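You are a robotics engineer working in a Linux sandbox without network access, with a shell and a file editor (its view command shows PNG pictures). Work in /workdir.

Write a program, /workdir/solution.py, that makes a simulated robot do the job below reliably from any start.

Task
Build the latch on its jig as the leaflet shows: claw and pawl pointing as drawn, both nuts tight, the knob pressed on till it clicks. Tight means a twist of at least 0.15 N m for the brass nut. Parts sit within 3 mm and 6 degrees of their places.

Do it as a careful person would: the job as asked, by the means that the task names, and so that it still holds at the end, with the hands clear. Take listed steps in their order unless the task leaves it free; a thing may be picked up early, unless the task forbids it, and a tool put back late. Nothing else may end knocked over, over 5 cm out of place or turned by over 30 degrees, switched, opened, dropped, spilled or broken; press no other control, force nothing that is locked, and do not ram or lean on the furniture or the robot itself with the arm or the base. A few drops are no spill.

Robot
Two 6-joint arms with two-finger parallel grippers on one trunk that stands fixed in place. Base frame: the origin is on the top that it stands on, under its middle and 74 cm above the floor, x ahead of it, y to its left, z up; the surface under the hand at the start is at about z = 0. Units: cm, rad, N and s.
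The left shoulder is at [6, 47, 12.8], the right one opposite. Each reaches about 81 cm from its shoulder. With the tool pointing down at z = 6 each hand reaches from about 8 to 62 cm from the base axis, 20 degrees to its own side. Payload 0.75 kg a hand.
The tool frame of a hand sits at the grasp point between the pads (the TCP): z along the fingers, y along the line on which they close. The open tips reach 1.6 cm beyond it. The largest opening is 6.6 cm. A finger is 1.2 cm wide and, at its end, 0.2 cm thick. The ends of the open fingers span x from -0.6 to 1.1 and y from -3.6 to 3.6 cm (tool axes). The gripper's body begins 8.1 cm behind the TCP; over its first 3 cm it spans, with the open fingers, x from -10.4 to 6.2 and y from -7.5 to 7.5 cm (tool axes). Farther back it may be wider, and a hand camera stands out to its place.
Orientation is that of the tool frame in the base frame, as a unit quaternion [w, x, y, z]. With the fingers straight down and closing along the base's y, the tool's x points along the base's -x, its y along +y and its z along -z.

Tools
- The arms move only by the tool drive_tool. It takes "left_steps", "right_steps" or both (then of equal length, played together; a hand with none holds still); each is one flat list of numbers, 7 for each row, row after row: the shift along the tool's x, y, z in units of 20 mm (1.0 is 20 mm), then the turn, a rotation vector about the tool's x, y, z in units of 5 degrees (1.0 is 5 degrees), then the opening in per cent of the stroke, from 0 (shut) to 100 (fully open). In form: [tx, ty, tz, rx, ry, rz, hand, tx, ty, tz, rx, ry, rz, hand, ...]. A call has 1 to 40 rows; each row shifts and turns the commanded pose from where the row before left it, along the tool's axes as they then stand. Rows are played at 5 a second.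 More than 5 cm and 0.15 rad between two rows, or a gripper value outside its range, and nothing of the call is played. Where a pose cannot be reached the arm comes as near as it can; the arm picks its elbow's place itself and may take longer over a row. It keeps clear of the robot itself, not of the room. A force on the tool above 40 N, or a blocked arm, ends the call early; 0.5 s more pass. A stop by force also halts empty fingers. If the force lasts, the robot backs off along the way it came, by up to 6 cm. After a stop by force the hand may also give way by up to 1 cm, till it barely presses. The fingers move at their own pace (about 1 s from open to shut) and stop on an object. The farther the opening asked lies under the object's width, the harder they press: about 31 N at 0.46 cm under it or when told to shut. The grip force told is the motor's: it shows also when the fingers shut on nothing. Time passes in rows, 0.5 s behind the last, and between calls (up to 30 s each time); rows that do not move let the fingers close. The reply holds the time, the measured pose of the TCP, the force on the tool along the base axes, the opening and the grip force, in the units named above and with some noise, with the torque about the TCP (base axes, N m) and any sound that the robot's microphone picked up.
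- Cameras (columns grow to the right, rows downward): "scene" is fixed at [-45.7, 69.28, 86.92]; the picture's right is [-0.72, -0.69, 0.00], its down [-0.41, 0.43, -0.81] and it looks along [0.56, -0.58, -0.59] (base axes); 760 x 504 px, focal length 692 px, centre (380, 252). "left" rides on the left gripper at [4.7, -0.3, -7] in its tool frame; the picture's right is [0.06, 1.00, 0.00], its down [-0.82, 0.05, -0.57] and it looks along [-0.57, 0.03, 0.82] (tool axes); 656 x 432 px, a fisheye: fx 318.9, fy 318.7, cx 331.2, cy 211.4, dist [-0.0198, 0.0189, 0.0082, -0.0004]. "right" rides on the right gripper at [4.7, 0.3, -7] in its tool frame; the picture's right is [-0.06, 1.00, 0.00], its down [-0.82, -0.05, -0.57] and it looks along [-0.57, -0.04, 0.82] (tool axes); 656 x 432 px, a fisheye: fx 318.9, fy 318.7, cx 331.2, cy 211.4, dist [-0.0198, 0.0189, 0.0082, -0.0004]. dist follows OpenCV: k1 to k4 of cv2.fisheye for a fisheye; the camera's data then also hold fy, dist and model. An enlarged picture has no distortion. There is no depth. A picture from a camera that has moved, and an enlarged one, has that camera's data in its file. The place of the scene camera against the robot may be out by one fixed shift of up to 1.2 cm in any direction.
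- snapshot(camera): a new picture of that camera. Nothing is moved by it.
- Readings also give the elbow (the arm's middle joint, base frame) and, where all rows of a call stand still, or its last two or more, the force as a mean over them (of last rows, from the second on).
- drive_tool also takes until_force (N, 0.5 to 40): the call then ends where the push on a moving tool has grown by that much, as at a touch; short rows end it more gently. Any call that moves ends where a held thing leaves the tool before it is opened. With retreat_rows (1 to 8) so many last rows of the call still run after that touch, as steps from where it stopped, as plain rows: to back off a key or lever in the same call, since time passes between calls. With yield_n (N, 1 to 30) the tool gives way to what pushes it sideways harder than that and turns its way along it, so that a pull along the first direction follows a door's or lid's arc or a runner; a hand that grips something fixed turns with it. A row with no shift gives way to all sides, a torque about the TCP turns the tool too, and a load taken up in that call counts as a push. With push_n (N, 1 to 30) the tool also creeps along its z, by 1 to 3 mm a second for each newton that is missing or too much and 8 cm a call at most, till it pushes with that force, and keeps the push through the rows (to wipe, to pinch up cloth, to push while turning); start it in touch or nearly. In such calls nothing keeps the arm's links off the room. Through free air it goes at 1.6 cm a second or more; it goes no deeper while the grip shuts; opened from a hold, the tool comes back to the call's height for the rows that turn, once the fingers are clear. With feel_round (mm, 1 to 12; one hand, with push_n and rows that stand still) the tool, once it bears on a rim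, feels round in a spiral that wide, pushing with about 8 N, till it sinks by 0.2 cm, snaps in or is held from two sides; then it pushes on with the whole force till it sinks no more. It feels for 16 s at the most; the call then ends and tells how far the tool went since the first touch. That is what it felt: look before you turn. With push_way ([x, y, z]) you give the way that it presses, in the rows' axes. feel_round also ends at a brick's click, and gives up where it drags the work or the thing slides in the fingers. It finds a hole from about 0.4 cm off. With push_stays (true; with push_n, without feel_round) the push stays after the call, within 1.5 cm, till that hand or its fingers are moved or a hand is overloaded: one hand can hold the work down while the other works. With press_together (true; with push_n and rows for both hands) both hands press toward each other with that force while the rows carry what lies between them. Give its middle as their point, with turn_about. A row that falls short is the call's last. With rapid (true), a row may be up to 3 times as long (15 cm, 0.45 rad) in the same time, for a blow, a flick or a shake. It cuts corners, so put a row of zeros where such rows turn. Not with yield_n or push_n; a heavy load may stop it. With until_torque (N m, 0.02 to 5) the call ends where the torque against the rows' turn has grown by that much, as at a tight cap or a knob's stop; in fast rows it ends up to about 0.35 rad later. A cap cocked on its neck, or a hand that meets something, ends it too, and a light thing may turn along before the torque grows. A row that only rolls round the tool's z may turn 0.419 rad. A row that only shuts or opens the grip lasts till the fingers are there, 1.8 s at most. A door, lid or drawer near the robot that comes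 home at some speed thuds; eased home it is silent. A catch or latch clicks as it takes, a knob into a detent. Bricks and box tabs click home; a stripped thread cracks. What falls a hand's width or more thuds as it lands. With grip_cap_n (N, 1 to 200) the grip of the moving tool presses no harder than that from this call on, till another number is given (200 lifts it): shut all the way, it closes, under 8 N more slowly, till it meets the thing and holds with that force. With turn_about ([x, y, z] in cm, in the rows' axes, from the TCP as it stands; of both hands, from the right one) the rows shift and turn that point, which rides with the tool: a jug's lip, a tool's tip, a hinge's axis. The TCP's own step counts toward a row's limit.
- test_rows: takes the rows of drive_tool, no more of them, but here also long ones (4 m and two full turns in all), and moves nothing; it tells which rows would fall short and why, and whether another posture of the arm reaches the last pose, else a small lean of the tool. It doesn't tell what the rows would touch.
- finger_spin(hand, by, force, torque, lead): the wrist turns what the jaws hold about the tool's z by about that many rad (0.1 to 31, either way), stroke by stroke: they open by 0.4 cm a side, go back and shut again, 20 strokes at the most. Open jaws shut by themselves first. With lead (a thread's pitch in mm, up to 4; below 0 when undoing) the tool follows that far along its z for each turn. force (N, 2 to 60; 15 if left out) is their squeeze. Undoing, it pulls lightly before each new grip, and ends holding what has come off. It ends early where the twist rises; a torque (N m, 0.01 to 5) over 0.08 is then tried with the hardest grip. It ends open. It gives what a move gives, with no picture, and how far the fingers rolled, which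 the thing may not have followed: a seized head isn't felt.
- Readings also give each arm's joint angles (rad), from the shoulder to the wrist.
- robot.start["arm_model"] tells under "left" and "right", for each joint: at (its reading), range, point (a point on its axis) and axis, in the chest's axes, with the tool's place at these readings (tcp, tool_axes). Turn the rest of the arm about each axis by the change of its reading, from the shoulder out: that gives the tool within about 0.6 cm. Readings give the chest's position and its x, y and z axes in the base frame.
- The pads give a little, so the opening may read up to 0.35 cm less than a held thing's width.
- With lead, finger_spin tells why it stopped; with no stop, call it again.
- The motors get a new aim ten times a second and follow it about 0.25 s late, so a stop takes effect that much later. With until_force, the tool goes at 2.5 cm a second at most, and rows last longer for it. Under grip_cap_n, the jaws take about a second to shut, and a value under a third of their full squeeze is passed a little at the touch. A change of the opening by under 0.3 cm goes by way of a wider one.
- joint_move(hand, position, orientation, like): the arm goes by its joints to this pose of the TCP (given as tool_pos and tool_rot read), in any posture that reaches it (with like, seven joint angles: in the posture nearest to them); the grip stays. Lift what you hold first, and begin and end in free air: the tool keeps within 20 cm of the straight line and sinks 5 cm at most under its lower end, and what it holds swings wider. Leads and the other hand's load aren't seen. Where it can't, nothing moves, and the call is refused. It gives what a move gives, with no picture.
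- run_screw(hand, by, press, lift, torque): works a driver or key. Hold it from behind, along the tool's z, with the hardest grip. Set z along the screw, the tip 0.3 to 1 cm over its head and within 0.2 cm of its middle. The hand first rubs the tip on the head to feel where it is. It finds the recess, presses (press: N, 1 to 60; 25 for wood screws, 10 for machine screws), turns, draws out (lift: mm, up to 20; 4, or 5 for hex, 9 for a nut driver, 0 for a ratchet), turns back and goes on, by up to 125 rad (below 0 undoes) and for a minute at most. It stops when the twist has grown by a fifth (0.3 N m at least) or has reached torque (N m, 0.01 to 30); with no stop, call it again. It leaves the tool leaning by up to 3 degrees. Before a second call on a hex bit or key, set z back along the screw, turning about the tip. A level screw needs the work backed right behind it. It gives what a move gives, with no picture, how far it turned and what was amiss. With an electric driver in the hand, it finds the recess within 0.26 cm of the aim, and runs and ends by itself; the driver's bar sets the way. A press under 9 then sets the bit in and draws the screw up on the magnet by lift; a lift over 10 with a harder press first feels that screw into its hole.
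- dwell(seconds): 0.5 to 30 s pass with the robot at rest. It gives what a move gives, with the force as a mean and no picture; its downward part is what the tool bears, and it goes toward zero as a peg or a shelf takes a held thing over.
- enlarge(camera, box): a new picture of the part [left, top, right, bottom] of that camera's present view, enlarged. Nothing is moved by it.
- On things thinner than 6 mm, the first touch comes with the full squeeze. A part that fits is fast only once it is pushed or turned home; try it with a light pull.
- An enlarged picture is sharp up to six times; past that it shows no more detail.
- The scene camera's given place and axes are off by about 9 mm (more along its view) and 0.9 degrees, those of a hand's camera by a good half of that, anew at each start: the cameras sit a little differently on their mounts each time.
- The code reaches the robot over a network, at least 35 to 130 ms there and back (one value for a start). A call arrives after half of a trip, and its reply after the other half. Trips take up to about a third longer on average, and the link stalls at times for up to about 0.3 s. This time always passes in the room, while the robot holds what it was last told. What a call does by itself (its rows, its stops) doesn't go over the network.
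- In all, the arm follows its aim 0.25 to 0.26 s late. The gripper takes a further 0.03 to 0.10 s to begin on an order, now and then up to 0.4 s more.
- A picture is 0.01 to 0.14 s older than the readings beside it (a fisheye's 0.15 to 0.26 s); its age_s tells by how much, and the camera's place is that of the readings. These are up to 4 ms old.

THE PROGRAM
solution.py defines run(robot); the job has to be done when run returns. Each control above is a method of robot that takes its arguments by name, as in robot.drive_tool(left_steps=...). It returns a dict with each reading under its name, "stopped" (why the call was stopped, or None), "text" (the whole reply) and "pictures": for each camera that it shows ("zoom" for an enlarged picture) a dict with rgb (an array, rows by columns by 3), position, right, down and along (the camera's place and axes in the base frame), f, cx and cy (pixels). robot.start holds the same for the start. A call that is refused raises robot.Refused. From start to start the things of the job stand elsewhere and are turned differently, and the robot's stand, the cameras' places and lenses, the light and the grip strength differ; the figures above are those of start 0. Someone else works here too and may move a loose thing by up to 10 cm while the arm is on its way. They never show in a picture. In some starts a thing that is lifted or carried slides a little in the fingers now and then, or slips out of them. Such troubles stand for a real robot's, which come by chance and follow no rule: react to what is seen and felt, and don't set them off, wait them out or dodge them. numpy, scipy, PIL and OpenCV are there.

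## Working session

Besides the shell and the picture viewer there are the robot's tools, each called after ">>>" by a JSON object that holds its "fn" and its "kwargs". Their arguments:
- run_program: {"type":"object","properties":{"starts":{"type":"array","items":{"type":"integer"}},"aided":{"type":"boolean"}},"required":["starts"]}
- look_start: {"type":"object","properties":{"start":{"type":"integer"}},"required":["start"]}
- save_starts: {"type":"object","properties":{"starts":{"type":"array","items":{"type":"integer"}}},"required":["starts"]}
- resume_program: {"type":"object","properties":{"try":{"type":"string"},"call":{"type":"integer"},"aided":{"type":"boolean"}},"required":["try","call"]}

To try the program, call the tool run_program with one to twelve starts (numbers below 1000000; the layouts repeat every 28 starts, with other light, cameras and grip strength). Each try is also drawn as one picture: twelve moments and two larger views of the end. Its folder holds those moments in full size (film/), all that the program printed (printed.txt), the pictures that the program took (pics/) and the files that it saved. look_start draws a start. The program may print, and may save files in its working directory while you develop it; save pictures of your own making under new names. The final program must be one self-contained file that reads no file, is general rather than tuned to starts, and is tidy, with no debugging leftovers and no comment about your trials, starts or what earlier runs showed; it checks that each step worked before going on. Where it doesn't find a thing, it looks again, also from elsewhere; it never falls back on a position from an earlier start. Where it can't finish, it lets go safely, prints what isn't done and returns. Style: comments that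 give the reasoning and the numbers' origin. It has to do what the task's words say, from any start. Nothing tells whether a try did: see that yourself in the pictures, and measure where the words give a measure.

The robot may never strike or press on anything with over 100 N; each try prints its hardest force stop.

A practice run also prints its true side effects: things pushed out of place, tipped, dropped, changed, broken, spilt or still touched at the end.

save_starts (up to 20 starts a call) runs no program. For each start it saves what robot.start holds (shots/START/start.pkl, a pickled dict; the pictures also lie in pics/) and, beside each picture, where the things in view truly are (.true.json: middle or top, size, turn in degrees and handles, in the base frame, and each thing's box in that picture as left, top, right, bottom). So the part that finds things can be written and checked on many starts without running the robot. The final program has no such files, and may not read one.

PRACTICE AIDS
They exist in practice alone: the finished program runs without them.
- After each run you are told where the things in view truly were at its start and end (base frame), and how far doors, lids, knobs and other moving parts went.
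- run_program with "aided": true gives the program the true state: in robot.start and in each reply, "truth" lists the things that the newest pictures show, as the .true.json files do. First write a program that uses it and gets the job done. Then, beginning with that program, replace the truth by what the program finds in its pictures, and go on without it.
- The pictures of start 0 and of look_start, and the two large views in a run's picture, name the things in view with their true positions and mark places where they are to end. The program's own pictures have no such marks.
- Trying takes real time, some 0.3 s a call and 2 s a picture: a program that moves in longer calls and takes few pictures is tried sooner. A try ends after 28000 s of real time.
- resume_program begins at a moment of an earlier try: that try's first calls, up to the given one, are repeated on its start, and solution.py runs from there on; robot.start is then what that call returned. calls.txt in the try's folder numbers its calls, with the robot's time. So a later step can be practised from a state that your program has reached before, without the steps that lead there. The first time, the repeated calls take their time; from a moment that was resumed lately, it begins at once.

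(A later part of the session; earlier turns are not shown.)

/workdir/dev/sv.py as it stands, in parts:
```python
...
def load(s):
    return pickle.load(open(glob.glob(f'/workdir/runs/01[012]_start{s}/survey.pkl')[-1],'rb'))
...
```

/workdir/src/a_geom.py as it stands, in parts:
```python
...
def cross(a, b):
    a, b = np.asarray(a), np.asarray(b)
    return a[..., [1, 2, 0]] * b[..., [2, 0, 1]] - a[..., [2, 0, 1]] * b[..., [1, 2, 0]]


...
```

View /workdir/view/a.png

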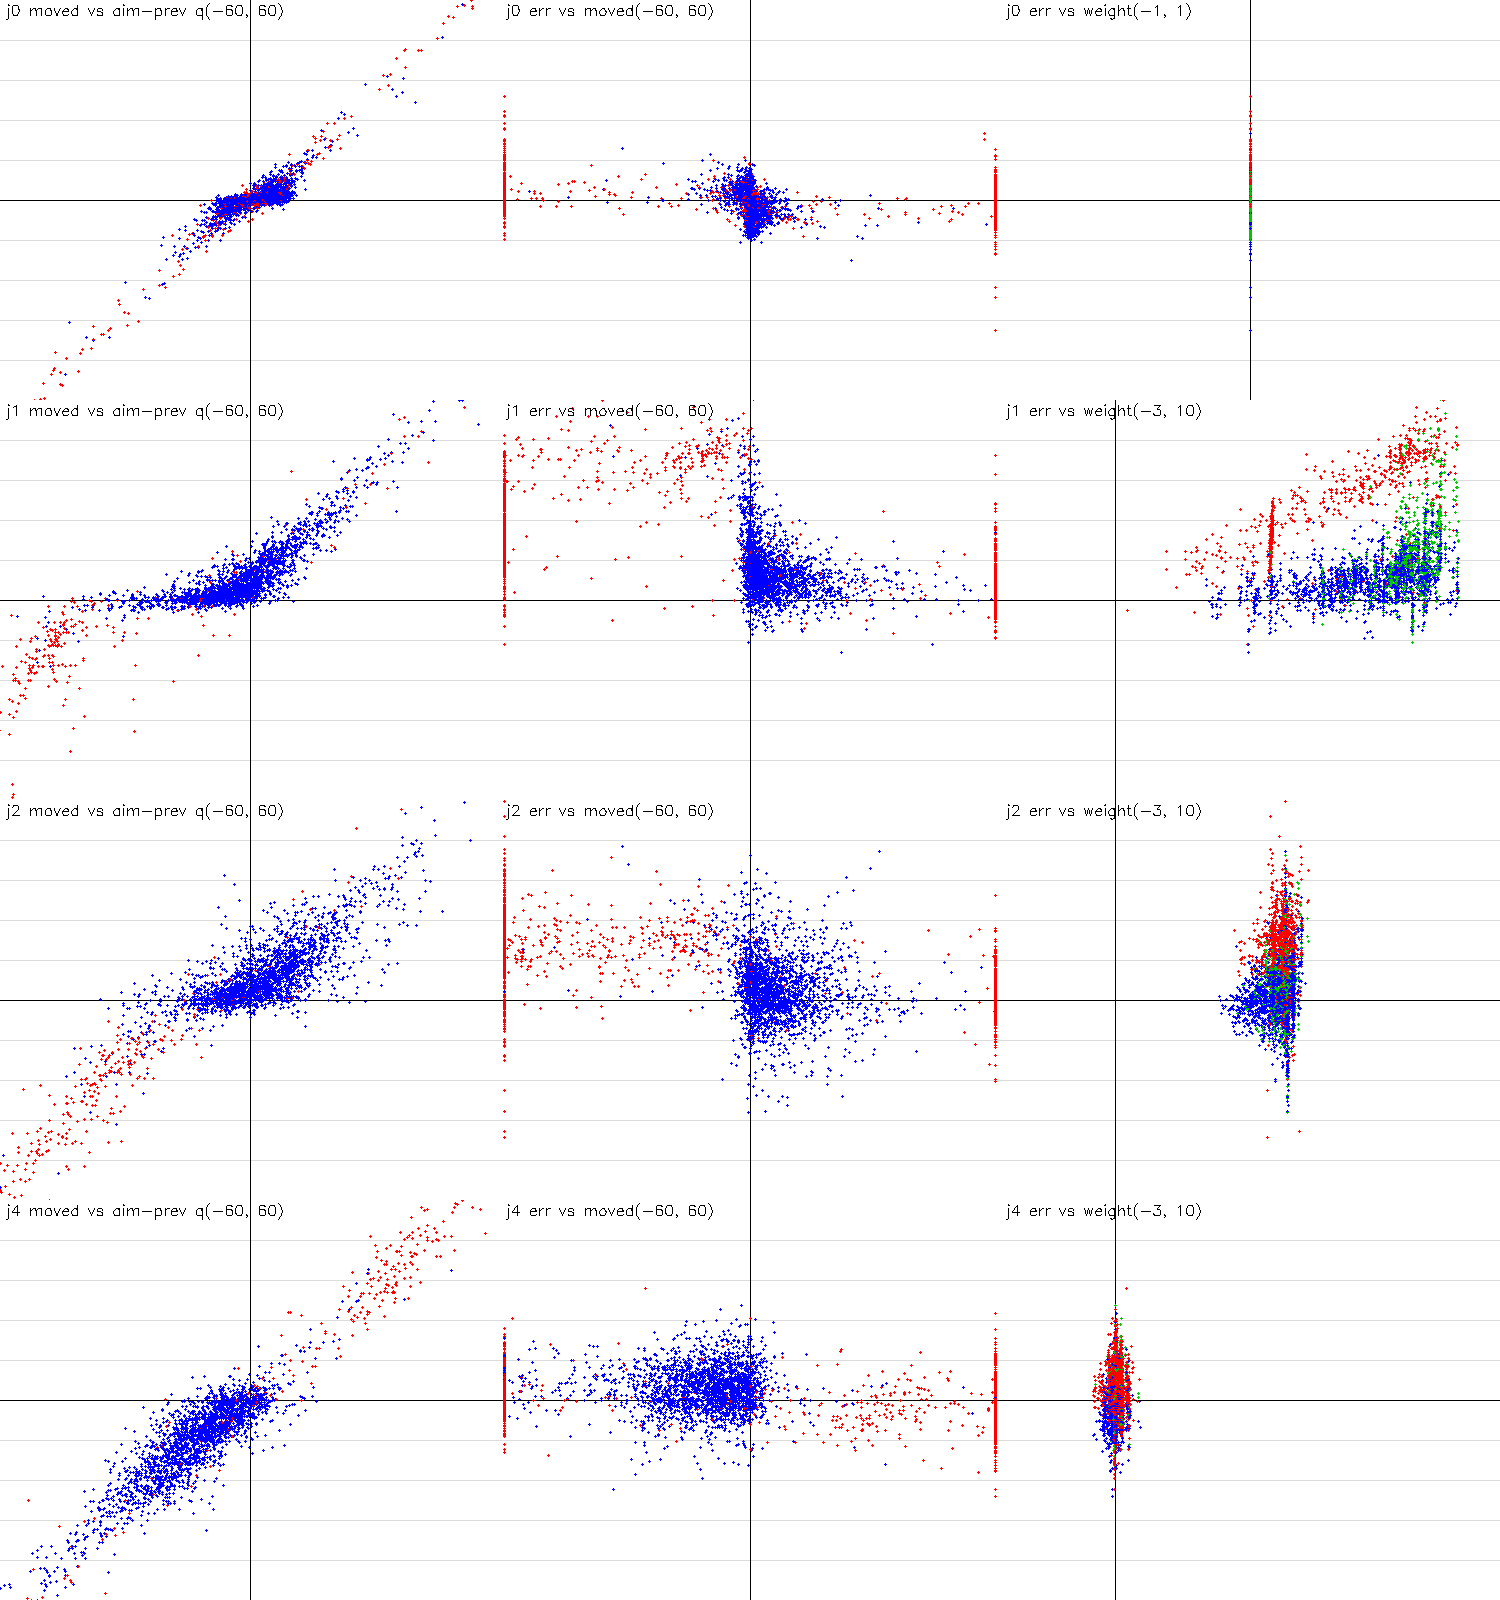

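```bash
cd /workdir; cat > dev/m4.py <<'E'
import pickle,glob,numpy as np,cv2,sys
np.set_printoptions(precision=1,suppress=True,linewidth=190)
M=pickle.load(open(sys.argv[1],'rb')); side=sys.argv[2]
m=[x for x in M if x[0]==side]
a,b=int(sys.argv[3]),int(sys.argv[4])
for p,x in list(zip(m,m[1:]))[a:b]:
    S=x[15]; tcp=x[16]
    def cart(dq):
        v=S@dq; return v[:3]+np.cross(v[3:],tcp)
    print('%5.0f %-9s r%2d'%(x[1],x[14][:9],x[2]),'K' if x[13] else '?','daim',np.clip((x[4]-p[4])*1000,-99,99),'dq',np.clip((x[6]-p[6])*1000,-99,99),'q-aim',(x[6]-x[4])*1000,'err',cart(x[6]-x[5]))
E
python3 dev/m4.py runs/024_start19/moves.pkl right 20 100 | cut -c1-230
```

```text
  239 creep     r 2 K daim [-12.2   8.6  12.    7.4 -14.4  -9.9] dq [-11.5  17.4  -5.3   6.1   0.7 -12.1] q-aim [ 4.2  2.3 17.7  1.6 -1.9  1.3] err [-1.  -1.5 -2. ]
  240 creep     r 1 K daim [ 0.   1.8  2.  -1.7 -7.6  6.1] dq [-2.1  0.5  1.5  1.8 -7.6  2.2] q-aim [ 2.1  0.9 17.2  5.1 -2.  -2.6] err [ 0.1 -0.8 -0.2]
  243 creep     r 1 K daim [ 0.6  5.3 -6.  -0.7 -0.5 17.8] dq [ 0.   9.5 -8.1 -0.8  1.5 14.4] q-aim [ 1.5  5.1 15.   5.   0.1 -6. ] err [ 0.6  0.1 -0.7]
  244 creep     r 1 K daim [ 0.8 -0.4  8.2 -1.8 -5.2  1.7] dq [ 0.   1.3 -0.9 -0.  -0.4  0.1] q-aim [ 0.7  6.8  5.9  6.7  4.9 -7.6] err [0.7 0.3 0.4]
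  245 creep     r 1 K daim [ 0.8 -0.8  5.7 -1.7 -5.7  1.7] dq [-0.4  0.2  3.9 -6.2 -5.3 10. ] q-aim [-0.5  7.8  4.1  2.2  5.3  0.7] err [ 2.  -0.2  0.3]
  246 creep     r 1 K daim [ 1.  -0.5  4.6  1.4 -4.3 -3. ] dq [ 0.6  0.9  7.6 -0.9 -6.6 -0.1] q-aim [-1.   9.2  7.1 -0.1  3.1  3.6] err [ 1.4 -0.8 -1.4]
  247 insert    r 3 K daim [  0.8 -37.4 -28.9   4.4  34.1 -14.5] dq [  2.8  -9.9 -18.9  -1.6  23.4  -6.9] q-aim [ 1.  36.8 17.2 -6.1 -7.7 11.1] err [ 1.   0.5 -1.1]
  248 creep     r 1 K daim [  0.   21.2  14.   -0.9 -12.7   3.8] dq [-1.   0.8  2.4  7.6 -7.4 -4. ] q-aim [-0.  16.3  5.6  2.4 -2.4  3.4] err [0.5 1.6 0.2]
  249 creep     r 1 K daim [-0.1  9.2  6.3 -1.2 -3.8  4. ] dq [ 0.9 -1.1 11.  -2.1 -4.   0.4] q-aim [ 1.   5.9 10.3  1.5 -2.7 -0.2] err [-0.5 -0.1  0. ]
  251 creep     r 1 K daim [ 3.6  4.9 -1.4 -8.  -0.2 12.4] dq [ 0.4  1.8  0.6 -4.8 -0.8 11.9] q-aim [-2.2  2.9 12.2  4.7 -3.3 -0.7] err [ 0.1 -0.5  1.1]
  252 creep     r 1 K daim [ 0.   3.5  0.6  0.9 -2.9  0.8] dq [ 0.4  3.1 -0.9  0.5 -4.1  0.7] q-aim [-1.8  2.5 10.8  4.2 -4.5 -0.8] err [0.2 0.4 1.2]
  253 creep     r 1 K daim [-0.3  2.2  1.4  0.6 -1.5  0.6] dq [ 0.5  5.5 -0.3 -1.9  0.7  1.3] q-aim [-1.   5.8  9.   1.7 -2.4 -0.1] err [ 0.1  0.  -0.6]
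  254 lower     r 2 K daim [-0.5  1.3  5.   1.3 -7.   1. ] dq [ 0.2  3.6  2.2 -1.4 -1.7  3.1] q-aim [-0.3  8.   6.2 -1.   2.9  2. ] err [ 0.  -0.4 -0.7]
  256 lower     r 2 K daim [-0.   1.9  3.3 -0.3 -5.2  1. ] dq [ 0.1  1.1 -0.7  1.1 -4.4 -1.8] q-aim [-0.3  7.2  2.1  0.4  3.8 -0.8] err [0.2 0.6 1. ]
  257 lower     r 2 K daim [ 0.   2.5  4.1 -0.4 -6.5  1.3] dq [  0.5  -0.3  11.1  -0.5 -10.8   0.2] q-aim [ 0.2  4.5  9.2  0.3 -0.6 -1.9] err [-0.4 -0.   0.4]
  258 lower     r 2 K daim [ -0.5   4.1   6.4   0.4 -10.7   2.4] dq [ -0.5   1.2   7.1   0.2 -10.    2.8] q-aim [ 0.3  1.6  9.9  0.2  0.1 -1.5] err [-0.3 -0.1  1.6]
  261 set_openi r 0 K daim [0. 0. 0. 0. 0. 0.] dq [-0.1  2.4  3.4  1.3 -3.4 -2.1] q-aim [ 0.2  4.  13.3  1.5 -3.4 -3.6] err [-0.8 -0.4 -0.7]
  263 back_out  r 6 K daim [ 15.3 -62.1 -59.2   9.5  93.6 -13.7] dq [ 15.9 -36.2 -49.4   6.7  87.5  -6. ] q-aim [ 0.8 29.9 23.1 -1.2 -9.4  4.1] err [-2.6  0.9 -0.9]
  281 travel    r26 K daim [-99.  -99.   99.   99.  -88.2  99. ] dq [-99.  -99.   99.   99.  -78.7  99. ] q-aim [ 1.1 15.2 -1.6  0.9  0.1 -1.3] err [1.4 0.9 2.4]
  389 travel    r22 K daim [ 99.  99. -99.  99.  99.  99.] dq [ 99.  99. -99.  99.  99.  99.] q-aim [  3.5  -3.5  23.1  -5.1 -12.8  -2.8] err [-2.8  0.6  0.1]
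  390 set_openi r 0 K daim [0. 0. 0. 0. 0. 0.] dq [-0.2  2.5 -1.7  0.1  5.1  1.8] q-aim [ 3.3 -1.  21.4 -5.  -7.8 -1. ] err [-3.1  0.1 -0.2]
  393 creep     r 5 K daim [  3.2  12.5  48.    4.3 -55.7  -1.7] dq [ -0.5  14.5  29.9   4.2 -45.7  -0.8] q-aim [-0.3  1.1  3.4 -5.   2.3 -0.1] err [0.2 0.6 0.8]
  395 creep     r 3 K daim [  3.1   4.3  22.4   2.  -27.2  -5.5] dq [  3.8   2.8  26.3   0.8 -30.9  -2.3] q-aim [ 0.4 -0.4  7.2 -6.1 -1.4  3.1] err [-0.3 -0.  -0.1]
  396 creep     r 2 K daim [  2.3   4.7  16.7   2.2 -22.5  -1.1] dq [  0.7   6.6  14.9   5.8 -19.2  -4.1] q-aim [-1.2  1.5  5.4 -2.6  1.9  0.1] err [-0.3 -0.  -0.1]
  398 creep     r 2 K daim [  2.5   3.   12.2  -0.2 -16.7   0.8] dq [  1.5   8.4   5.3   1.4 -14.1   0.4] q-aim [-2.2  6.9 -1.5 -1.   4.5 -0.3] err [ 0.7  1.1 -0.6]
  399 creep     r 2 K daim [  2.4   0.1  12.8  -0.5 -14.2   0.2] dq [  1.1   0.9  13.3  -0.4 -12.8  -1.6] q-aim [-3.5  7.7 -1.  -1.   6.  -2.2] err [ 0.5 -0.1 -0.6]
  400 take_hold r 3 K daim [  2.6   3.3  10.5   0.3 -14.    0.5] dq [  2.5   0.7   9.5   1.9 -13.3   1.3] q-aim [-3.6  5.  -2.   0.6  6.6 -1.4] err [0.2 0.4 0.2]
  401 set_openi r 0 K daim [0. 0. 0. 0. 0. 0.] dq [-2.3 -2.   3.5 -1.2 -0.5  4.4] q-aim [-5.9  3.1  1.5 -0.6  6.1  2.9] err [ 0.7 -0.9  0.2]
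  404 pick      r 8 K daim [ -8.8 -94.9 -57.3  -9.2  99.   32.4] dq [  0.5 -69.1 -42.6  -8.7  99.   27.1] q-aim [ 3.5 28.9 16.2 -0.1 -6.6 -2.4] err [-0.  -1.3 -2.7]
  416 travel    r38 K daim [ 99.  99. -99. -99. -99. -99.] dq [ 99.  99. -99. -99. -99. -99.] q-aim [ 0.2 -2.1 17.2  3.7 -0.9 -0.7] err [-1.9 -1.4  0.7]
  419 creep     r 2 K daim [-18.3 -30.2  18.4  42.2 -29.1 -39.1] dq [-13.8   1.4  16.8  34.1 -30.2 -33.3] q-aim [ 4.6 29.4 15.6 -4.5 -1.9  5.1] err [-0.2 -0.9 -1.3]
  420 creep     r 1 K daim [-0.3 17.9  1.1  0.2 -4.5  1.8] dq [-0.1  0.5  7.6  6.1 -5.9 -1.3] q-aim [ 4.9 12.1 22.2  1.4 -3.3  2. ] err [-1.5 -1.1 -1.6]
  423 creep     r 1 K daim [ 0.3 16.1 -4.3 -2.9  0.7  2.8] dq [-0.2  4.7  1.5  0.  -3.3  0.2] q-aim [ 4.3  0.6 27.9  4.3 -7.4 -0.6] err [-1.3 -1.  -2.7]
  424 creep     r 1 K daim [-0.1  1.9 -2.5 -2.7 -1.1  2.1] dq [ 0.   0.9 -1.4 -8.7  0.1  7.2] q-aim [ 4.4 -0.4 29.  -1.6 -6.1  4.6] err [ 0.2 -1.3 -1.1]
  425 creep     r 1 K daim [-0.1  1.7 -1.3  1.8 -2.7 -2.7] dq [ 0.2  7.2 -8.6 -0.3  1.5  2.1] q-aim [ 4.6  5.1 21.7 -3.7 -1.9  9.4] err [ 0.8 -0.  -1.4]
  426 lower     r 2 K daim [-0.2 -0.4  6.9  0.8 -8.1 -3. ] dq [ 0.2 -0.5  1.5 -0.4 -2.7 -7.8] q-aim [ 5.   5.1 16.3 -5.   3.4  4.6] err [0.7 0.1 0.9]
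  427 lower     r 2 K daim [ 0.   1.6  3.9 -1.4 -5.4  0.9] dq [-0.5  1.5 -0.9  1.3 -8.1 -2.9] q-aim [ 4.5  5.  11.5 -2.3  0.8  0.7] err [1.4 1.6 2.9]
  428 lower     r 2 K daim [ 0.   2.   4.8 -1.5 -6.7  1.2] dq [-0.2  2.7  1.9 -0.2 -4.6  0.4] q-aim [ 4.4  5.6  8.6 -1.1  3.  -0. ] err [1.5 1.8 3.4]
  429 lower     r 1 K daim [  0.  -29.  -16.7   2.4  15.4  -4.9] dq [-0.2 -1.7 -4.1  1.  11.4 -1.5] q-aim [ 4.1 32.9 21.2 -2.4 -1.1  3.3] err [1.2 0.8 1.7]
  433 insert    r 3 K daim [  0.8 -11.8 -25.7   6.7  33.8  -7.6] dq [ -1.7  -6.2 -26.2   7.9  28.8  -5.4] q-aim [ 1.7 38.5 20.7 -1.2 -6.1  5.5] err [ 1.6  1.4 -0.3]
  434 creep     r 1 K daim [ -0.   17.1  15.4  -1.6 -13.    3.5] dq [ 0.4  0.1 -0.3 -1.  -5.3  2.9] q-aim [ 2.1 21.4  5.1 -0.6  1.6  4.9] err [2.  2.5 2.6]
  435 creep     r 1 K daim [ 1.  14.  14.6 -2.9 -9.3  5.5] dq [ -0.3   0.5  15.1   0.2 -10.   -1. ] q-aim [ 0.8  7.9  5.7  2.5  0.9 -1.6] err [ 1.3  1.  -0. ]
  438 creep     r 1 K daim [ 2.6  2.5  6.9 -7.5 -5.4  6.8] dq [ 1.1  1.6  8.  -6.9 -6.1  4.1] q-aim [-0.6  6.9  6.7  3.   0.2 -4.3] err [ 1.3 -0.1 -1.3]
  439 creep     r 1 K daim [ 0.8 -0.9  4.7  0.5 -4.2  2.9] dq [ 1.   0.7  6.3 -0.1 -4.1 -0.3] q-aim [-0.4  8.5  8.3  2.5  0.3 -7.5] err [ 0.4 -0.5 -2.2]
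  440 creep     r 1 K daim [ 0.3 -1.1  2.   0.5 -2.8  3.2] dq [ 1.5  2.3 -0.9 -4.8  2.6 11.9] q-aim [ 0.9 11.8  5.4 -2.8  5.7  1.3] err [ 0.2 -0.7 -2.3]
  441 lower     r 2 K daim [-0.5 -0.6  6.4  2.4 -9.6 -1.9] dq [  1.1  -1.2   6.7  -1.7 -10.9   4.6] q-aim [ 2.5 11.3  5.7 -6.9  4.3  7.8] err [ 0.   0.  -0.8]
  442 lower     r 2 K daim [ 0.   1.6  3.9 -0.5 -5.4  0.9] dq [-0.9 -0.3  9.6  1.4 -8.1 -0.4] q-aim [ 1.7  9.4 11.4 -5.   1.6  6.5] err [-0.2 -0.8 -1.6]
  443 lower     r 2 K daim [-0.   2.   4.8 -0.6 -6.7  1.2] dq [ 0.4  1.   6.2 -0.6 -7.2  1.4] q-aim [ 2.1  8.4 12.9 -5.1  1.2  6.8] err [-0.5 -0.9 -1.5]
  444 lower     r 2 K daim [-0.5  2.8  3.7  0.9 -7.5 -1.1] dq [ -0.5  -1.    4.2  11.3 -11.9 -10.6] q-aim [ 2.1  4.7 13.3  5.4 -3.3 -2.7] err [-1.7  1.   1.2]
  446 lower     r 3 K daim [ -0.4   5.3   6.7  -3.1 -10.3   3.2] dq [-0.1  5.   7.3 -0.8 -9.1  3.8] q-aim [ 2.4  4.4 13.9  7.7 -2.  -2.1] err [-1.9  0.6  0.8]
  447 lower     r 3 K daim [ -0.3   5.2   6.6  -3.2 -11.1   2.7] dq [  0.9   5.1   1.1 -10.   -5.2   3.2] q-aim [ 3.7  4.2  8.3  1.   3.9 -1.6] err [-0.7  0.5  2.3]
  448 lower     r 3 K daim [ -0.6   5.2   8.3  -0.6 -12.9   2.4] dq [ -0.5   4.8  10.   -0.9 -14.7   1.5] q-aim [ 3.8  3.9  9.9  0.7  2.1 -2.5] err [-0.6  0.4  1.4]
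  450 lower     r 3 K daim [ -0.5   5.2   7.2  -0.7 -11.9   2.6] dq [-0.9  5.3  6.   0.2 -9.7  6.6] q-aim [3.3 3.9 8.7 1.6 4.3 1.5] err [-0.3  0.1  1.2]
  453 set_openi r 0 K daim [0. 0. 0. 0. 0. 0.] dq [0.2 1.2 0.  0.2 1.6 0.1] q-aim [3.5 5.1 8.7 1.8 5.9 1.6] err [-0.6 -0.2  0.4]
  456 back_out  r 7 K daim [ 13.  -99.   25.3   4.8  62.1   2.9] dq [ 11.4 -72.9  18.1   3.3  58.2   4. ] q-aim [ 1.9 36.8  1.5  0.4  2.   2.7] err [-1.2  1.4 -0.4]
  466 travel    r33 K daim [-99. -99.  99.  99.  99.  99.] dq [-99. -99.  99.  99.  99.  99.] q-aim [-0.  17.4 -0.7  1.9 -5.6 -4.8] err [ 3.1 -0.1  1.8]
  547 travel    r20 K daim [ 99.   99.  -81.4  99.  -99.   99. ] dq [ 99.   99.  -68.4  99.  -99.   99. ] q-aim [-1.1  4.  12.4  3.4  4.7 -5.5] err [-0.4  1.8 -0.1]
  548 set_openi r 0 K daim [0. 0. 0. 0. 0. 0.] dq [-0.5  1.1 -1.1  3.2 -0.3 -2.1] q-aim [-1.6  5.1 11.2  6.6  4.4 -7.6] err [-0.1  2.3 -0.1]
  551 creep     r 4 K daim [ 21.   28.5  17.6  10.4 -39.8  12.1] dq [ 21.3  20.2  14.7   1.2 -46.8  16.3] q-aim [-1.3 -3.1  8.4 -2.7 -2.6 -3.3] err [-0.1 -0.3  0.8]
  553 creep     r 3 K daim [  3.6  17.1   7.9   4.4 -22.2  -7.5] dq [  6.3  23.6   0.7   0.8 -14.5   1.7] q-aim [ 1.4  3.3  1.2 -6.3  5.1  5.9] err [ 0.   0.6 -0.3]
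  556 creep     r 2 K daim [  2.2  13.    7.8   3.4 -19.5  -3.5] dq [ -0.4  14.1   7.2  11.  -15.5 -13.3] q-aim [-1.3  4.4  0.6  1.3  9.1 -4. ] err [-0.5  0.5 -0.1]
  557 creep     r 2 K daim [  3.    8.1   7.1  -0.3 -18.5   2.3] dq [  2.    8.4   5.5  -0.2 -20.9   1.2] q-aim [-2.2  4.6 -0.9  1.3  6.7 -5.1] err [0.9 0.3 0.2]
  558 creep     r 2 K daim [  2.7   7.    5.8   1.9 -12.6   1.4] dq [  2.4   5.2   8.3   0.6 -14.7  -0.9] q-aim [-2.5  2.9  1.6 -0.   4.6 -7.4] err [ 0.2 -0.1  0.2]
  560 take_hold r 3 K daim [  2.4   8.5   3.5   1.4 -11.3   1.1] dq [  2.7   7.1   4.    4.2 -10.8   5.1] q-aim [-2.2  1.5  2.   2.9  5.  -3.4] err [-0.2  0.4  0.6]
  561 set_openi r 0 K daim [0. 0. 0. 0. 0. 0.] dq [ 1.5 -0.2  2.3  0.1 -4.9 -0.9] q-aim [-0.7  1.3  4.3  3.   0.1 -4.4] err [-0.3  0.8  0.1]
  564 pick      r 8 K daim [  1.2 -99.  -65.  -22.2  99.   42.7] dq [  0.8 -83.7 -50.8 -21.7  99.   41.1] q-aim [-1.2 22.  18.4  3.5 -7.7 -6. ] err [-0.9 -0.6 -1.4]
  570 travel    r16 K daim [ 99.   99.  -99.  -93.3  99.   99. ] dq [ 99.   99.  -99.  -91.3  99.   99. ] q-aim [ 4.9  4.3 16.   5.4  3.7 -1.5] err [-4.3  0.4  1.1]
  572 creep     r 2 K daim [ -4.1   7.6  13.    8.2 -15.4 -14.4] dq [ -4.7  11.1   3.5   0.8 -15.7  -7.1] q-aim [ 4.3  7.8  6.5 -1.9  3.4  5.8] err [-0.9  0.5 -1.3]
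  574 creep     r 1 K daim [-1.3  1.4  3.9  1.7 -5.1 -4.3] dq [ 0.2  0.6  3.   0.1 -3.6 -0.4] q-aim [ 5.8  6.9  5.7 -3.5  5.   9.7] err [-1.1  0.4 -0. ]
  575 creep     r 1 K daim [ 0.4  0.8  5.3 -6.7 -6.9 -2.4] dq [-3.9  2.9  2.4  0.3 -6.4 -6.3] q-aim [1.5 9.  2.8 3.5 5.5 5.8] err [ 1.1 -0.1 -0.2]
  576 creep     r 1 K daim [ 1.   0.2  4.4  0.  -4.4 -1.7] dq [ 0.5 -0.3  4.6 -1.5 -5.2 -9.8] q-aim [ 1.   8.5  3.   2.   4.7 -2.3] err [ 1.  -0.2  0.1]
  577 creep     r 1 K daim [ 0.7  0.5  2.6  0.7 -2.4  4. ] dq [-0.  -0.1  7.6 -0.  -7.9  4.5] q-aim [ 0.2  7.9  8.   1.2 -0.8 -1.8] err [ 0.9 -0.5 -1.1]
  578 creep     r 1 K daim [ 0.8  0.9 -0.2  0.8  0.1  1.6] dq [-1.   0.7  2.6  2.5 -1.7  0.9] q-aim [-1.5  7.6 10.8  2.9 -2.6 -2.4] err [ 0.9 -0.8 -1.2]
  579 insert    r 3 K daim [  1.2 -33.9 -35.2  -3.2  37.9  10.8] dq [  1.4  -1.5 -33.7  -2.5  42.8   9.3] q-aim [-1.3 40.  12.3  3.5  2.3 -4. ] err [ 0.2 -0.7 -1.1]
  580 creep     r 1 K daim [  0.   15.8  15.6   0.7 -13.1  -2.5] dq [  4.   -1.6   5.1  -3.6 -11.3   0.7] q-aim [ 2.7 22.7  1.8 -0.8  4.1 -0.7] err [-0.5  0.9  0.8]
  581 creep     r 1 K daim [-1.5 13.6  8.7  2.7 -9.2 -4.9] dq [ -0.6   0.6  20.3  -0.1 -14.3  -3.2] q-aim [ 3.5  9.6 13.4 -3.5 -1.   1.1] err [-1.2 -1.1 -3.2]
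  583 creep     r 1 K daim [-2.6 -3.1  3.8  5.9 -7.9 -8.6] dq [ -3.6  -1.1   8.2  10.2 -14.   -9. ] q-aim [ 2.5 11.7 17.8  0.8 -7.1  0.7] err [-0.6 -0.3 -2.4]
  584 creep     r 1 K daim [ 0.4  3.5 -1.1 -1.9 -0.4  0.4] dq [ 0.6  2.  -3.6 -1.9  3.8  1.4] q-aim [ 2.6 10.1 15.4  0.8 -2.9  1.7] err [-0.6 -0.3 -1. ]
  585 creep     r 1 K daim [ 0.1  0.3  1.1 -1.  -3.  -0.4] dq [-0.6 -1.9  3.8  1.9 -4.  -1.5] q-aim [ 1.9  8.  18.   3.7 -3.9  0.6] err [-0.6 -0.3 -0. ]
  586 lower     r 2 K daim [ 0.4  2.7  3.3 -1.4 -6.5 -0.4] dq [-0.2  1.8 -3.5 -0.4 -0.3 -0. ] q-aim [ 1.3  7.1 11.1  4.7  2.3  1. ] err [-0.   0.3  2.6]
```

```bash
cd /workdir; awk '$1>=695 && $1<=1130' runs/024_start13/log.txt | grep -v -E "creep|down|miss" | cut -c1-190 | head -60; echo; awk '$1>=95 && $1<=330' runs/024_start20/log.txt | grep -v -E "creep|down|miss" | cut -c1-190 | head -40
```

```text
  702 grip strap 18.10 19.00 [-0.7   0.63 -0.73  0.    0.    0.  ]
  704   ! call 370 drive_tool stopped in row 10 (right hand): the held thing left the tool; the commanded pose is now the measured one | right joints allow a turn about the tool's z of: [1.5
  704 RECOVER Missing('the strap is lost from sight')
  711   v77 r jig ok sup 0.92 shown 0.31 sur 1 [-1.57  0.83  0.04] [0.09 0.13 0.11] post 0.96 
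  730   v78 l jig ok sup 0.78 shown 0.13 sur 1 [-0.16  1.09 -0.26] [0.1  0.05 0.07] post 0.76 
  750   v79 l jig ok sup 0.87 shown 0.51 sur 0 [-0.35  0.2   0.1 ] [0.   0.05 0.02] post 0.88 
  775   v80 l jig ok sup 0.81 shown 0.30 sur 1 [ 0.86 -1.2  -0.3 ] [-0.11 -0.04  0.09] post 0.81 
  797   v81 l jig ok sup 0.92 shown 0.22 sur 0 [ 0.61 -0.35  0.3 ] [-0.03 -0.07 -0.01] post 0.92 
  823   v82 l jig ok sup 0.90 shown 0.37 sur 0 [-0.46  0.66  0.08] [ 0.06  0.07 -0.01] post 0.88 
  826   v83 l jig ok sup 0.77 shown 0.29 sur 0 [-0.2   0.08 -0.11] [-0.03  0.03 -0.  ] post 0.77 
  845   v84 l bracket rest ok sup 0.80 shown 0.64 sur 0 [ 0.12  0.02 -0.34] [0.06 0.01 0.1 ] post 0.81 
  870   v85 l jig NO sup 0.76 shown 0.12 sur 0 [-0.17 -0.39 -0.42] [-0.04  0.05  0.01]  
  958   v86 l jig ok sup 0.85 shown 0.35 sur 0 [-0.13 -0.2   0.57] [-0.05 -0.02 -0.05] post 0.83 
  966   v87 r jig NO sup 0.84 shown 0.06 sur 0 [-0.13  0.08 -0.1 ] [0.   0.   0.02]  
  974   v88 r strap ok sup 0.97 shown 0.95 sur 0 [-0.57 -0.26  0.84] [-0.69 -0.02 -0.46] post 0.97 | true [2.3 0.1 0.7] yaw 0 tilt 0
  974 PLAN strap right 4.42 1.00 0.12
  984   v89 r strap ok sup 0.92 shown 1.00 sur 0 [-1.19 -0.67  1.27] [ 0.33 -1.07  0.18] post 0.93 | true [ 3.5  0.5 -0.7] yaw 0 tilt 0
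  984 refound 1.70
  988   v90 r strap ok sup 0.91 shown 1.00 sur 0 [ 0.07 -0.11 -0.32] [ 0.17 -0.24 -0.03] post 0.91 | true [ 3.3  0.7 -0.4] yaw 0 tilt 0
  996 grip strap 18.00 19.00 [ 0.51  0.31 -0.15 -0.   -0.    0.  ]
  998   v91 r strap ok sup 0.88 shown 0.85 sur 0 [0.43 0.02 0.  ] [-0.03  0.53 -0.09] post 0.88 | true [ 3.3  0.6 -0.9] yaw -0 tilt 0
  998 load strap 18.00 [-0.1   0.41 -0.05] [0.4  0.14 0.33]
 1004   v92 r jig ok sup 0.87 shown 0.28 sur 0 [ 0.53 -0.26  0.03] [-0.01 -0.03 -0.02] post 0.87 
 1004   v92 r bolt NO sup 0.73 shown 0.05 sur 0 [0.08 0.05 0.16] [-0.05  0.05 -0.01]  | true [ 3.3  0.6 -0.4] yaw -0 tilt 0
 1004   v92 r strap ok sup 0.93 shown 0.85 sur 1 [ 0.11  0.11 -0.01] [0.07 0.7  0.02] post 0.90 | true [ 3.4  0.4 -0.3] yaw -0 tilt 1
 1004 load strap 17.90 [0.07 0.09 0.05] [0.6  0.13 0.32]
 1008   v93 r jig ok sup 0.91 shown 0.31 sur 1 [-0.12 -0.08  0.06] [-0.02  0.07  0.05] post 0.92 
 1008   v93 r bolt NO sup 0.80 shown 0.10 sur 0 [0.07 0.07 0.35] [-0.09  0.04 -0.01]  | true [ 3.3  0.6 -0.4] yaw -0 tilt 0
 1008   v93 r bolt NO sup 0.67 shown 0.10 sur 0 [-0.1   0.02  0.04] [-0.01 -0.07 -0.01]  | true [3.3 0.4 0.1] yaw 1 tilt 0
 1008   v93 r strap ok sup 0.93 shown 0.86 sur 7 [-0.52 -0.1  -0.09] [-0.24 -0.21 -0.05] post 0.92 | true [ 3.   0.5 -0.7] yaw 0 tilt 0
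 1008 load strap 17.90 [-0.05 -0.4   0.03] [-0.18 -0.26 -0.05]
 1020   v94 r jig ok sup 0.91 shown 0.34 sur 0 [ 0.02  0.03 -0.15] [-0.03 -0.02 -0.03] post 0.90 
 1020   v94 r strap ok sup 0.90 shown 0.74 sur 0 [0.16 0.11 0.1 ] [ 0.79  0.19 -0.11] post 0.89 | true [ 3.5  1.  -0.9] yaw 0 tilt 0
 1020 load strap 17.90 [ 0.11  0.16 -0.01] [0.04 0.81 0.15]
 1020 heights [2.58 3.8 ]
 1020 before release [  0.53   0.44   3.19   1.61  -0.03 179.86]
 1026   v95 r jig ok sup 0.86 shown 0.36 sur 0 [-0.09  0.06  0.03] [ 0.07  0.03 -0.01] post 0.86 
 1026   v95 r strap ok sup 0.84 shown 0.87 sur 0 [0.03 0.04 0.03] [-0.46 -0.01  0.24] post 0.82 | true [ 4.   0.4 -0.7] yaw -0 tilt 0
 1026 INSPECT strap [-0.1  -0.06] [ 0.3  -0.25] 0.46 0.31
 1026 CHECKPOINT strap call 490 wall 1492 cpu 225 rss 215 MB
 1026 PLAN left nut left 0.50 0.00 0.13
 1043   v96 l nut ok sup 0.89 shown 1.00 sur 1 [-0.92  0.22  1.63] [0.01 0.02 0.01] post 0.87 | true [3.6 0.9 0. ] yaw 0 tilt 0
 1043 refound 0.72
 1047   v97 l nut ok sup 0.89 shown 1.00 sur 1 [-0.2   0.39  1.03] [ 0.03  0.02 -0.01] post 0.88 | true [ 3.7  0.8 -0. ] yaw 0 tilt 0
 1055 grip nut 20.50 20.50 [-0.05 -0.2   0.54  0.   -0.01  0.  ]
 1058   v98 l nut ok sup 0.91 shown 0.97 sur 0 [0.07 0.23 0.05] [-0.45 -0.04 -0.01] post 0.90 | true [ 3.6 -0.1 -0.8] yaw -0 tilt 0
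 1058 load nut 20.50 [0.16 0.07 0.05] [-0.04 -0.45  0.01]
 1062   v99 l jig ok sup 0.67 shown 0.34 sur 3 [ 0.29 -0.24 -1.26] [ 0.05 -0.06 -0.15] post 0.58 
 1062 STRAYED nut 0.38 0.90
 1062   v99 l nut ok sup 0.90 shown 0.87 sur 0 [-1.69 -0.87  0.33] [-0.2   0.38 -0.43] post 0.90 | true [ 4.1  1.  -1.3] yaw 0 tilt 1
 1062 load nut 19.00 [-2.09 -0.08 -0.  ] [ 0.   -0.44  0.49]
 1066   v100 l jig ok sup 0.70 shown 0.32 sur 1 [ 0.02 -0.22 -0.48] [ 0.05 -0.04 -0.07] post 0.64 
 1066   v100 l nut ok sup 0.90 shown 0.88 sur 4 [ 0.26  0.28 -0.2 ] [-0.07 -0.05 -0.12] post 0.85 | true [ 3.7  0.7 -0.8] yaw 0 tilt 1
 1066 load nut 19.00 [ 0.23 -0.09  0.24] [-0.08  0.01  0.13]
 1075   v101 l jig ok sup 0.71 shown 0.32 sur 0 [-0.05 -0.05 -0.14] [ 0.04 -0.04 -0.03] post 0.70 
 1075   v101 l nut ok sup 0.88 shown 0.88 sur 0 [0.02 0.13 0.3 ] [ 0.04  0.03 -0.31] post 0.89 | true [ 3.9  0.3 -1.5] yaw 0 tilt 1
 1075 load nut 19.00 [-0.   -0.09 -0.14] [ 0.04 -0.01  0.31]
 1075 heights [14.86]
 1080   v102 l jig ok sup 0.67 shown 0.34 sur 0 [ 0.04  0.02 -0.08] [ 0.05 -0.04 -0.04] post 0.66 
 1080   v102 l nut ok sup 0.88 shown 0.88 sur 0 [ 0.06 -0.    0.08] [ 0.06  0.05 -0.26] post 0.88 | true [ 3.9  0.8 -1.4] yaw -0 tilt 1

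   96   v12 r jig ok sup 0.95 shown 1.00 sur 1 [ 1.92  0.16 -0.05] [ 0.05 -0.22 -0.14] post 0.94 
   96   v12 r knob ok sup 0.84 shown 0.75 sur 0 [-0.35  0.78 -2.45] [ 0.01  0.01 -0.  ] post 0.83 | true [ 1.  -3.2  0. ] yaw 0 tilt 0
  104   v13 r jig ok sup 0.83 shown 1.00 sur 1 [-0.33 -0.45  1.52] [-0.1   0.13  0.02] post 0.80 
  104   v13 r bolt ok sup 0.83 shown 1.00 sur 0 [0.02 0.02 0.34] [ 0.01 -0.01  0.22] post 0.82 | true [ 0.5 -3.4 -0.5] yaw -13 tilt 0
  104 CHECKPOINT bearings call 35 wall 178 cpu 31 rss 206 MB
  104 RELAY claw right 3.21 0.44 [166.64 113.76   0.  ]
  116   v14 r claw ok sup 0.91 shown 0.96 sur 0 [-0.59  0.01 -0.36] [-0.03 -0.02 -0.47] post 0.92 | true [ 1.5 -2.6 -0.2] yaw 0 tilt 0
  116 refound 0.62
  121   v15 r claw ok sup 0.92 shown 0.81 sur 0 [ 0.1   0.05 -0.  ] [-0.   -0.07  0.04] post 0.92 | true [ 1.5 -2.6 -0.2] yaw 0 tilt 0
  128 grip claw 25.40 23.70 [ 0.53  1.3  -0.18 -0.   -0.    0.  ]
  131   v16 r claw ok sup 0.90 shown 0.74 sur 1 [ 0.1  -0.44 -0.3 ] [-0.03 -0.13 -1.03] post 0.90 | true [ 1.5 -3.2 -0. ] yaw -1 tilt 0
  131 load claw 25.30 [-0.36 -0.24  0.01] [-0.42 -0.11  0.93]
  135   ! call 50 drive_tool stopped in row 8 (right hand): the held thing left the tool; the commanded pose is now the measured one | right joints allow a turn about the tool's z of: [1.396
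  135 RECOVER Missing('the claw is lost from sight')
  150   v17 l jig ok sup 0.90 shown 1.00 sur 0 [-0.35  0.09  0.13] [-0.02  0.04 -0.01] post 0.88 
  196   v18 l jig ok sup 0.93 shown 0.79 sur 0 [ 0.46 -1.3   0.25] [-0.14 -0.06 -0.03] post 0.92 
  200   v19 l jig ok sup 0.92 shown 0.77 sur 3 [-1.63 -0.33 -1.5 ] [ 0.11  0.09 -0.11] post 0.92 
  290   v20 l jig ok sup 0.84 shown 1.00 sur 0 [0.31 0.34 0.12] [ 0.03 -0.04  0.  ] post 0.84 
  290   v20 l claw NO sup 0.53 shown 0.98 sur 1 [-5.31 -2.24 -0.22] [-0.01  0.01 -0.39]  | true [-2.5 -4.1 -0.2] yaw -158 tilt 180
  298   v21 l jig ok sup 0.86 shown 1.00 sur 0 [-0.36 -1.34 -0.68] [ 0.01  0.05 -0.04] post 0.86 
  310   v22 l jig ok sup 0.89 shown 0.29 sur 1 [-0.99 -0.9  -0.71] [0.06 0.09 0.03] post 0.89 
  320   v23 r jig ok sup 0.91 shown 0.25 sur 0 [-0.42  0.27 -1.22] [-0.07  0.05  0.09] post 0.92 
```

```bash
cd /workdir; awk '$1>=600 && $1<=1000' runs/024_start16/log.txt | grep -v -E "creep|down|miss|stroke" | cut -c1-190 | head -90; awk '$1>=520 && $1<=550' runs/024_start11/log.txt | cut -c1-400
```

```text
  606   v66 r nut ok sup 0.94 shown 1.00 sur 0 [-0.34 -1.24  0.63] [ 0.01 -0.02 -0.  ] post 0.94 | true [-2.8  3.2  0. ] yaw 0 tilt 0
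  606 RELAY left nut right 0.65 0.00 [130. -50.   0.]
  643   v67 r nut ok sup 0.92 shown 1.00 sur 0 [-0.27 -0.14  0.62] [-0.02  0.    0.  ] post 0.93 | true [-2.7  3.3  0. ] yaw -0 tilt 0
  643 refound 0.15
  646   v68 r nut ok sup 0.95 shown 1.00 sur 0 [-0.08  0.04  0.06] [-0.08 -0.01  0.01] post 0.95 | true [-2.7  3.3  0. ] yaw 0 tilt 0
  653 grip nut 18.90 20.50 [-0.05 -0.87  0.9   0.   -0.    0.  ]
  656   v69 r nut ok sup 0.97 shown 0.86 sur 1 [ 0.14 -0.64  0.25] [-0.14 -0.18  0.02] post 0.96 | true [-2.1  3.  -0.1] yaw -0 tilt 0
  656 load nut 18.90 [-0.17 -0.64 -0.16] [ 0.14 -0.18 -0.01]
  658   v70 r nut ok sup 0.97 shown 0.87 sur 1 [ 0.24 -0.16 -0.19] [0.04 0.07 0.01] post 0.96 | true [-2.7  3.2  0.4] yaw -0 tilt 0
  658 load nut 18.90 [-0.12 -0.12  0.02] [-0.04  0.07 -0.01]
  668   v71 r nut ok sup 0.94 shown 1.00 sur 0 [-0.21 -0.58  0.37] [-0.02 -0.02  0.  ] post 0.93 | true [-2.9  3.5  0. ] yaw 0 tilt 0
  668 RELAY left nut right 0.65 0.00 [130. -50.   0.]
  694   v72 r nut ok sup 0.93 shown 1.00 sur 0 [-0.22 -0.08  0.41] [-0.04 -0.02 -0.  ] post 0.93 | true [-2.8  3.6  0. ] yaw -0 tilt 0
  694 refound 0.11
  698   v73 r nut ok sup 0.94 shown 1.00 sur 1 [0.06 0.19 0.15] [-0.05 -0.02  0.  ] post 0.95 | true [-2.9  3.4  0. ] yaw 0 tilt 0
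  705 grip nut 19.10 20.50 [-0.23  0.14  1.12  0.   -0.   -0.  ]
  708   v74 r nut ok sup 0.97 shown 0.87 sur 0 [ 0.24  0.45 -0.25] [-0.21 -0.29 -0.01] post 0.97 | true [-2.   2.8  0.1] yaw -0 tilt 0
  708 load nut 19.10 [-0.12  0.45  0.04] [ 0.21 -0.28  0.01]
  710   v75 r nut ok sup 0.96 shown 0.87 sur 1 [-0.02 -0.06 -0.33] [0.07 0.   0.01] post 0.95 | true [-2.1  3.2 -0.1] yaw -0 tilt 0
  710 load nut 19.10 [ 0.08 -0.05  0.12] [-0.07  0.   -0.01]
  720   v76 r nut ok sup 0.94 shown 1.00 sur 0 [0.09 0.32 0.43] [ 0.01 -0.04  0.01] post 0.95 | true [-3.2  2.7  0. ] yaw -0 tilt 0
  720 RECOVER Trouble('no grip suits the nut')
  724 PLAN left nut left 0.49 0.00 0.09
  742   v77 l nut ok sup 0.87 shown 1.00 sur 5 [-1.89 -0.85  2.96] [-0.15  0.07  0.01] post 0.76 | true [-1.9  3.4 -0. ] yaw -0 tilt 0
  742 refound 1.31
  746   v78 l nut ok sup 0.92 shown 1.00 sur 2 [-0.48  0.55  1.8 ] [-0.02  0.06 -0.01] post 0.90 | true [-1.8  3.1 -0.2] yaw 0 tilt 0
  753 grip nut 19.20 20.50 [ 0.66  0.55  0.38 -0.   -0.   -0.  ]
  756   v79 l nut ok sup 0.95 shown 0.89 sur 2 [-0.44  0.75  1.5 ] [-0.08 -0.25 -0.27] post 0.93 | true [-1.5  3.  -0.7] yaw -0 tilt 1
  756 load nut 19.20 [ 0.52  0.24 -0.8 ] [-0.09 -0.27  0.51]
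  765   v80 l jig NO sup 0.86 shown 0.12 sur 5 [-0.35 -0.09 -1.47] [-0.01  0.11 -0.1 ]  
  765   v80 l nut ok sup 0.87 shown 0.93 sur 6 [-0.26 -0.34  0.53] [ 0.29 -0.03  0.06] post 0.86 | true [-3.4  3.2  0.1] yaw 0 tilt 1
  765 load nut 19.20 [-0.16  0.34 -0.18] [ 0.25 -0.11 -0.06]
  769   v81 l jig NO sup 0.84 shown 0.11 sur 6 [ 0.02 -0.05 -1.55] [ 0.02  0.04 -0.12]  
  769   v81 l nut ok sup 0.91 shown 0.94 sur 1 [0.35 0.04 0.41] [-0.11  0.22 -0.15] post 0.90 | true [-3.4  2.9  0.8] yaw -0 tilt 0
  769 load nut 19.20 [ 0.08 -0.16 -0.05] [-0.19 -0.13  0.15]
  778   v82 l jig NO sup 0.83 shown 0.10 sur 1 [-0.44 -0.54 -0.33] [-0.12  0.07  0.03]  
  778   v82 l nut ok sup 0.89 shown 0.90 sur 0 [-0.04  0.17  0.22] [ 0.11  0.02 -0.04] post 0.89 | true [-3.2  2.8  0.6] yaw -0 tilt 1
  778 load nut 19.20 [-0.15 -0.12 -0.12] [ 0.08 -0.08  0.04]
  778 heights [8.92]
  778 before release [   0.01   -1.24    8.92   -0.23   -0.09 -134.83]
  778 ROLL 2.75 -2.55 -2.60
  894   ! call 641 drive_tool stopped in row 4 (left hand): the torque grew by the amount asked; the commanded pose is now the measured one | left joints allow a turn about the tool's z of: 
  904 tighten [-0.01  0.07  0.15] [ 1.3 -1.2  4.1] 1.62 19.20
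  906 tighten [0.04 0.09 0.28] [ 0.7 -1.3  3.4] 1.58 19.20
  908 tighten [0.04 0.04 0.38] [0.6 0.1 3.5] 1.54 19.20
  909 tighten [0.05 0.12 0.45] [ 0.6 -1.6  4. ] 1.49 19.30
  910 tighten [0.1  0.15 0.43] [ 2.5 -4.4  5.9] 1.45 19.30
  913   ! call 655 drive_tool None | left hand out of reach, approached as far as the arm can: row 1 (row 1: the arm can't take that pose from this posture; short by 0.0 cm and 0.052 rad) / 
  913 RECOVER Trouble('the left arm fell short')
  925   v83 l nut ok sup 0.98 shown 0.95 sur 5 [ 1.16 -0.38 -8.21] [-0.15  0.11 -0.07] post 0.98 | true [-3.3  3.2 -1.3] yaw -0 tilt 0
  925 refound 8.23
  930   v84 l nut ok sup 0.98 shown 0.95 sur 1 [-0.14  0.19 -0.7 ] [ 0.01 -0.03 -0.01] post 0.98 | true [-3.2  2.9 -0.8] yaw 0 tilt 0
  937 grip nut 20.30 20.50 [ 0.02  0.11  0.94  0.   -0.   -0.  ]
  937 before release [   0.14   -0.18    0.31   -0.07   -0.32 -134.97]
  937 ROLL 2.75 -2.55 -2.09
  939   ! call 670 drive_tool stopped in row 2 (left hand): the torque grew by the amount asked; the commanded pose is now the measured one | left joints allow a turn about the tool's z of: 
  950 tighten [0.13 0.1  0.21] [ 0.7 -2.6  6.8] -1.96 20.40
  951 tighten [0.09 0.13 0.18] [ 1.1 -1.8  5.8] -2.03 20.40
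  953 tighten [0.14 0.15 0.14] [ 1.4 -2.1  6.7] -2.08 20.30
  954 tighten [-0.27 -0.13  0.02] [-4.8  5.5  0.6] -2.13 20.30
  956 tighten [-0.01  0.08  0.06] [-1.8  1.8  3.9] -2.19 20.10
  957 tighten [0.05 0.13 0.03] [ 0.8 -1.4  6.2] -2.25 19.70
  958 tighten [ 0.05  0.14 -0.02] [ 1.8 -1.2  6.6] -2.30 19.50
  960 tighten [-0.24 -0.05  0.08] [-0.6  1.4  1.4] -2.34 19.10
  961 tighten [0.05 0.19 0.19] [ 1.3 -1.9  5. ] -2.37 19.00
  963 tighten [-0.25 -0.1   0.3 ] [-2.8  4.3  0.9] -2.41 19.00
  964 tighten [0.08 0.12 0.4 ] [ 1.5 -1.8  5.7] -2.44 19.10
  966 tighten [0.07 0.11 0.47] [ 2.  -1.5  4. ] -2.50 19.20
  967 tighten [0.1  0.17 0.39] [ 0.3 -2.7  4.5] -2.55 19.50
  969   ! call 692 drive_tool None | left hand out of reach, approached as far as the arm can: row 1 (row 1: the arm can't take that pose from this posture; short by 0.0 cm and 0.052 rad) / 
  969 RECOVER Trouble('the left arm fell short')
  985   v85 l nut ok sup 0.93 shown 0.94 sur 0 [-0.31 -0.68  0.06] [ 0.06 -0.01  0.12] post 0.93 | true [-2.9  3.5 -0.8] yaw -0 tilt 0
  985 refound 0.65
  989   v86 l nut ok sup 0.97 shown 0.95 sur 0 [-0.04  0.1  -0.43] [ 0.02 -0.05  0.24] post 0.96 | true [-2.9  3.5 -0.5] yaw 0 tilt 0
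  996 grip nut 20.40 20.50 [-0.72  0.03  1.97 -0.   -0.   -0.  ]
  996 before release [   0.72   -0.51    0.02   -0.14   -0.22 -134.61]
  996 ROLL 2.75 -2.55 2.63
  998   ! call 708 drive_tool stopped in row 3 (left hand): the torque grew by the amount asked; the commanded pose is now the measured one | left joints allow a turn about the tool's z of: 
  522   v55 r jig ok sup 0.75 shown 0.33 sur 1 [-0.19 -0.29 -0.25] [-0.12  0.02  0.02] post 0.76 
  522   v55 r bracket ok sup 0.86 shown 0.88 sur 1 [-0.84  0.44 -0.17] [0.08 0.13 1.67] post 0.85 | true [ 5.5 -0.2  0.9] yaw -1 tilt 0
  522 INSPECT bracket [ 0.06 -0.91] [ 0.06 -0.06] 0.15 1.28
  522 CHECKPOINT bracket call 324 wall 837 cpu 128 rss 206 MB
  522 PLAN pawl right 1.07 0.00 0.17
  535   v56 r pawl ok sup 0.83 shown 0.88 sur 1 [ 1.3  -0.24 -0.21] [-0.06  0.02 -0.97] post 0.82 | true [ 3.1  0.2 -0.1] yaw 0 tilt 0
  535 refound 1.49
  540 creep 28 [ 0.57 -0.62  0.63]
  542 creep 20 [0.51 0.14 0.31]
  542   v57 r pawl ok sup 0.79 shown 0.85 sur 0 [-0.02  0.04  0.05] [-0.02 -0.04  0.09] post 0.80 | true [ 3.2  0.2 -0.1] yaw 0 tilt 0
  545   ! call 333 drive_tool None | right hand out of reach, approached as far as the arm can: row 2 (row 2: the arm would meet the robot's body; short by 0.3 cm and 0.0 rad) / right joints allow a turn about the tool's z of: [1.745, -1.745]
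  545 RECOVER Trouble('the right arm fell short')
  548 PLAN pawl right 1.43 0.44 0.17
```

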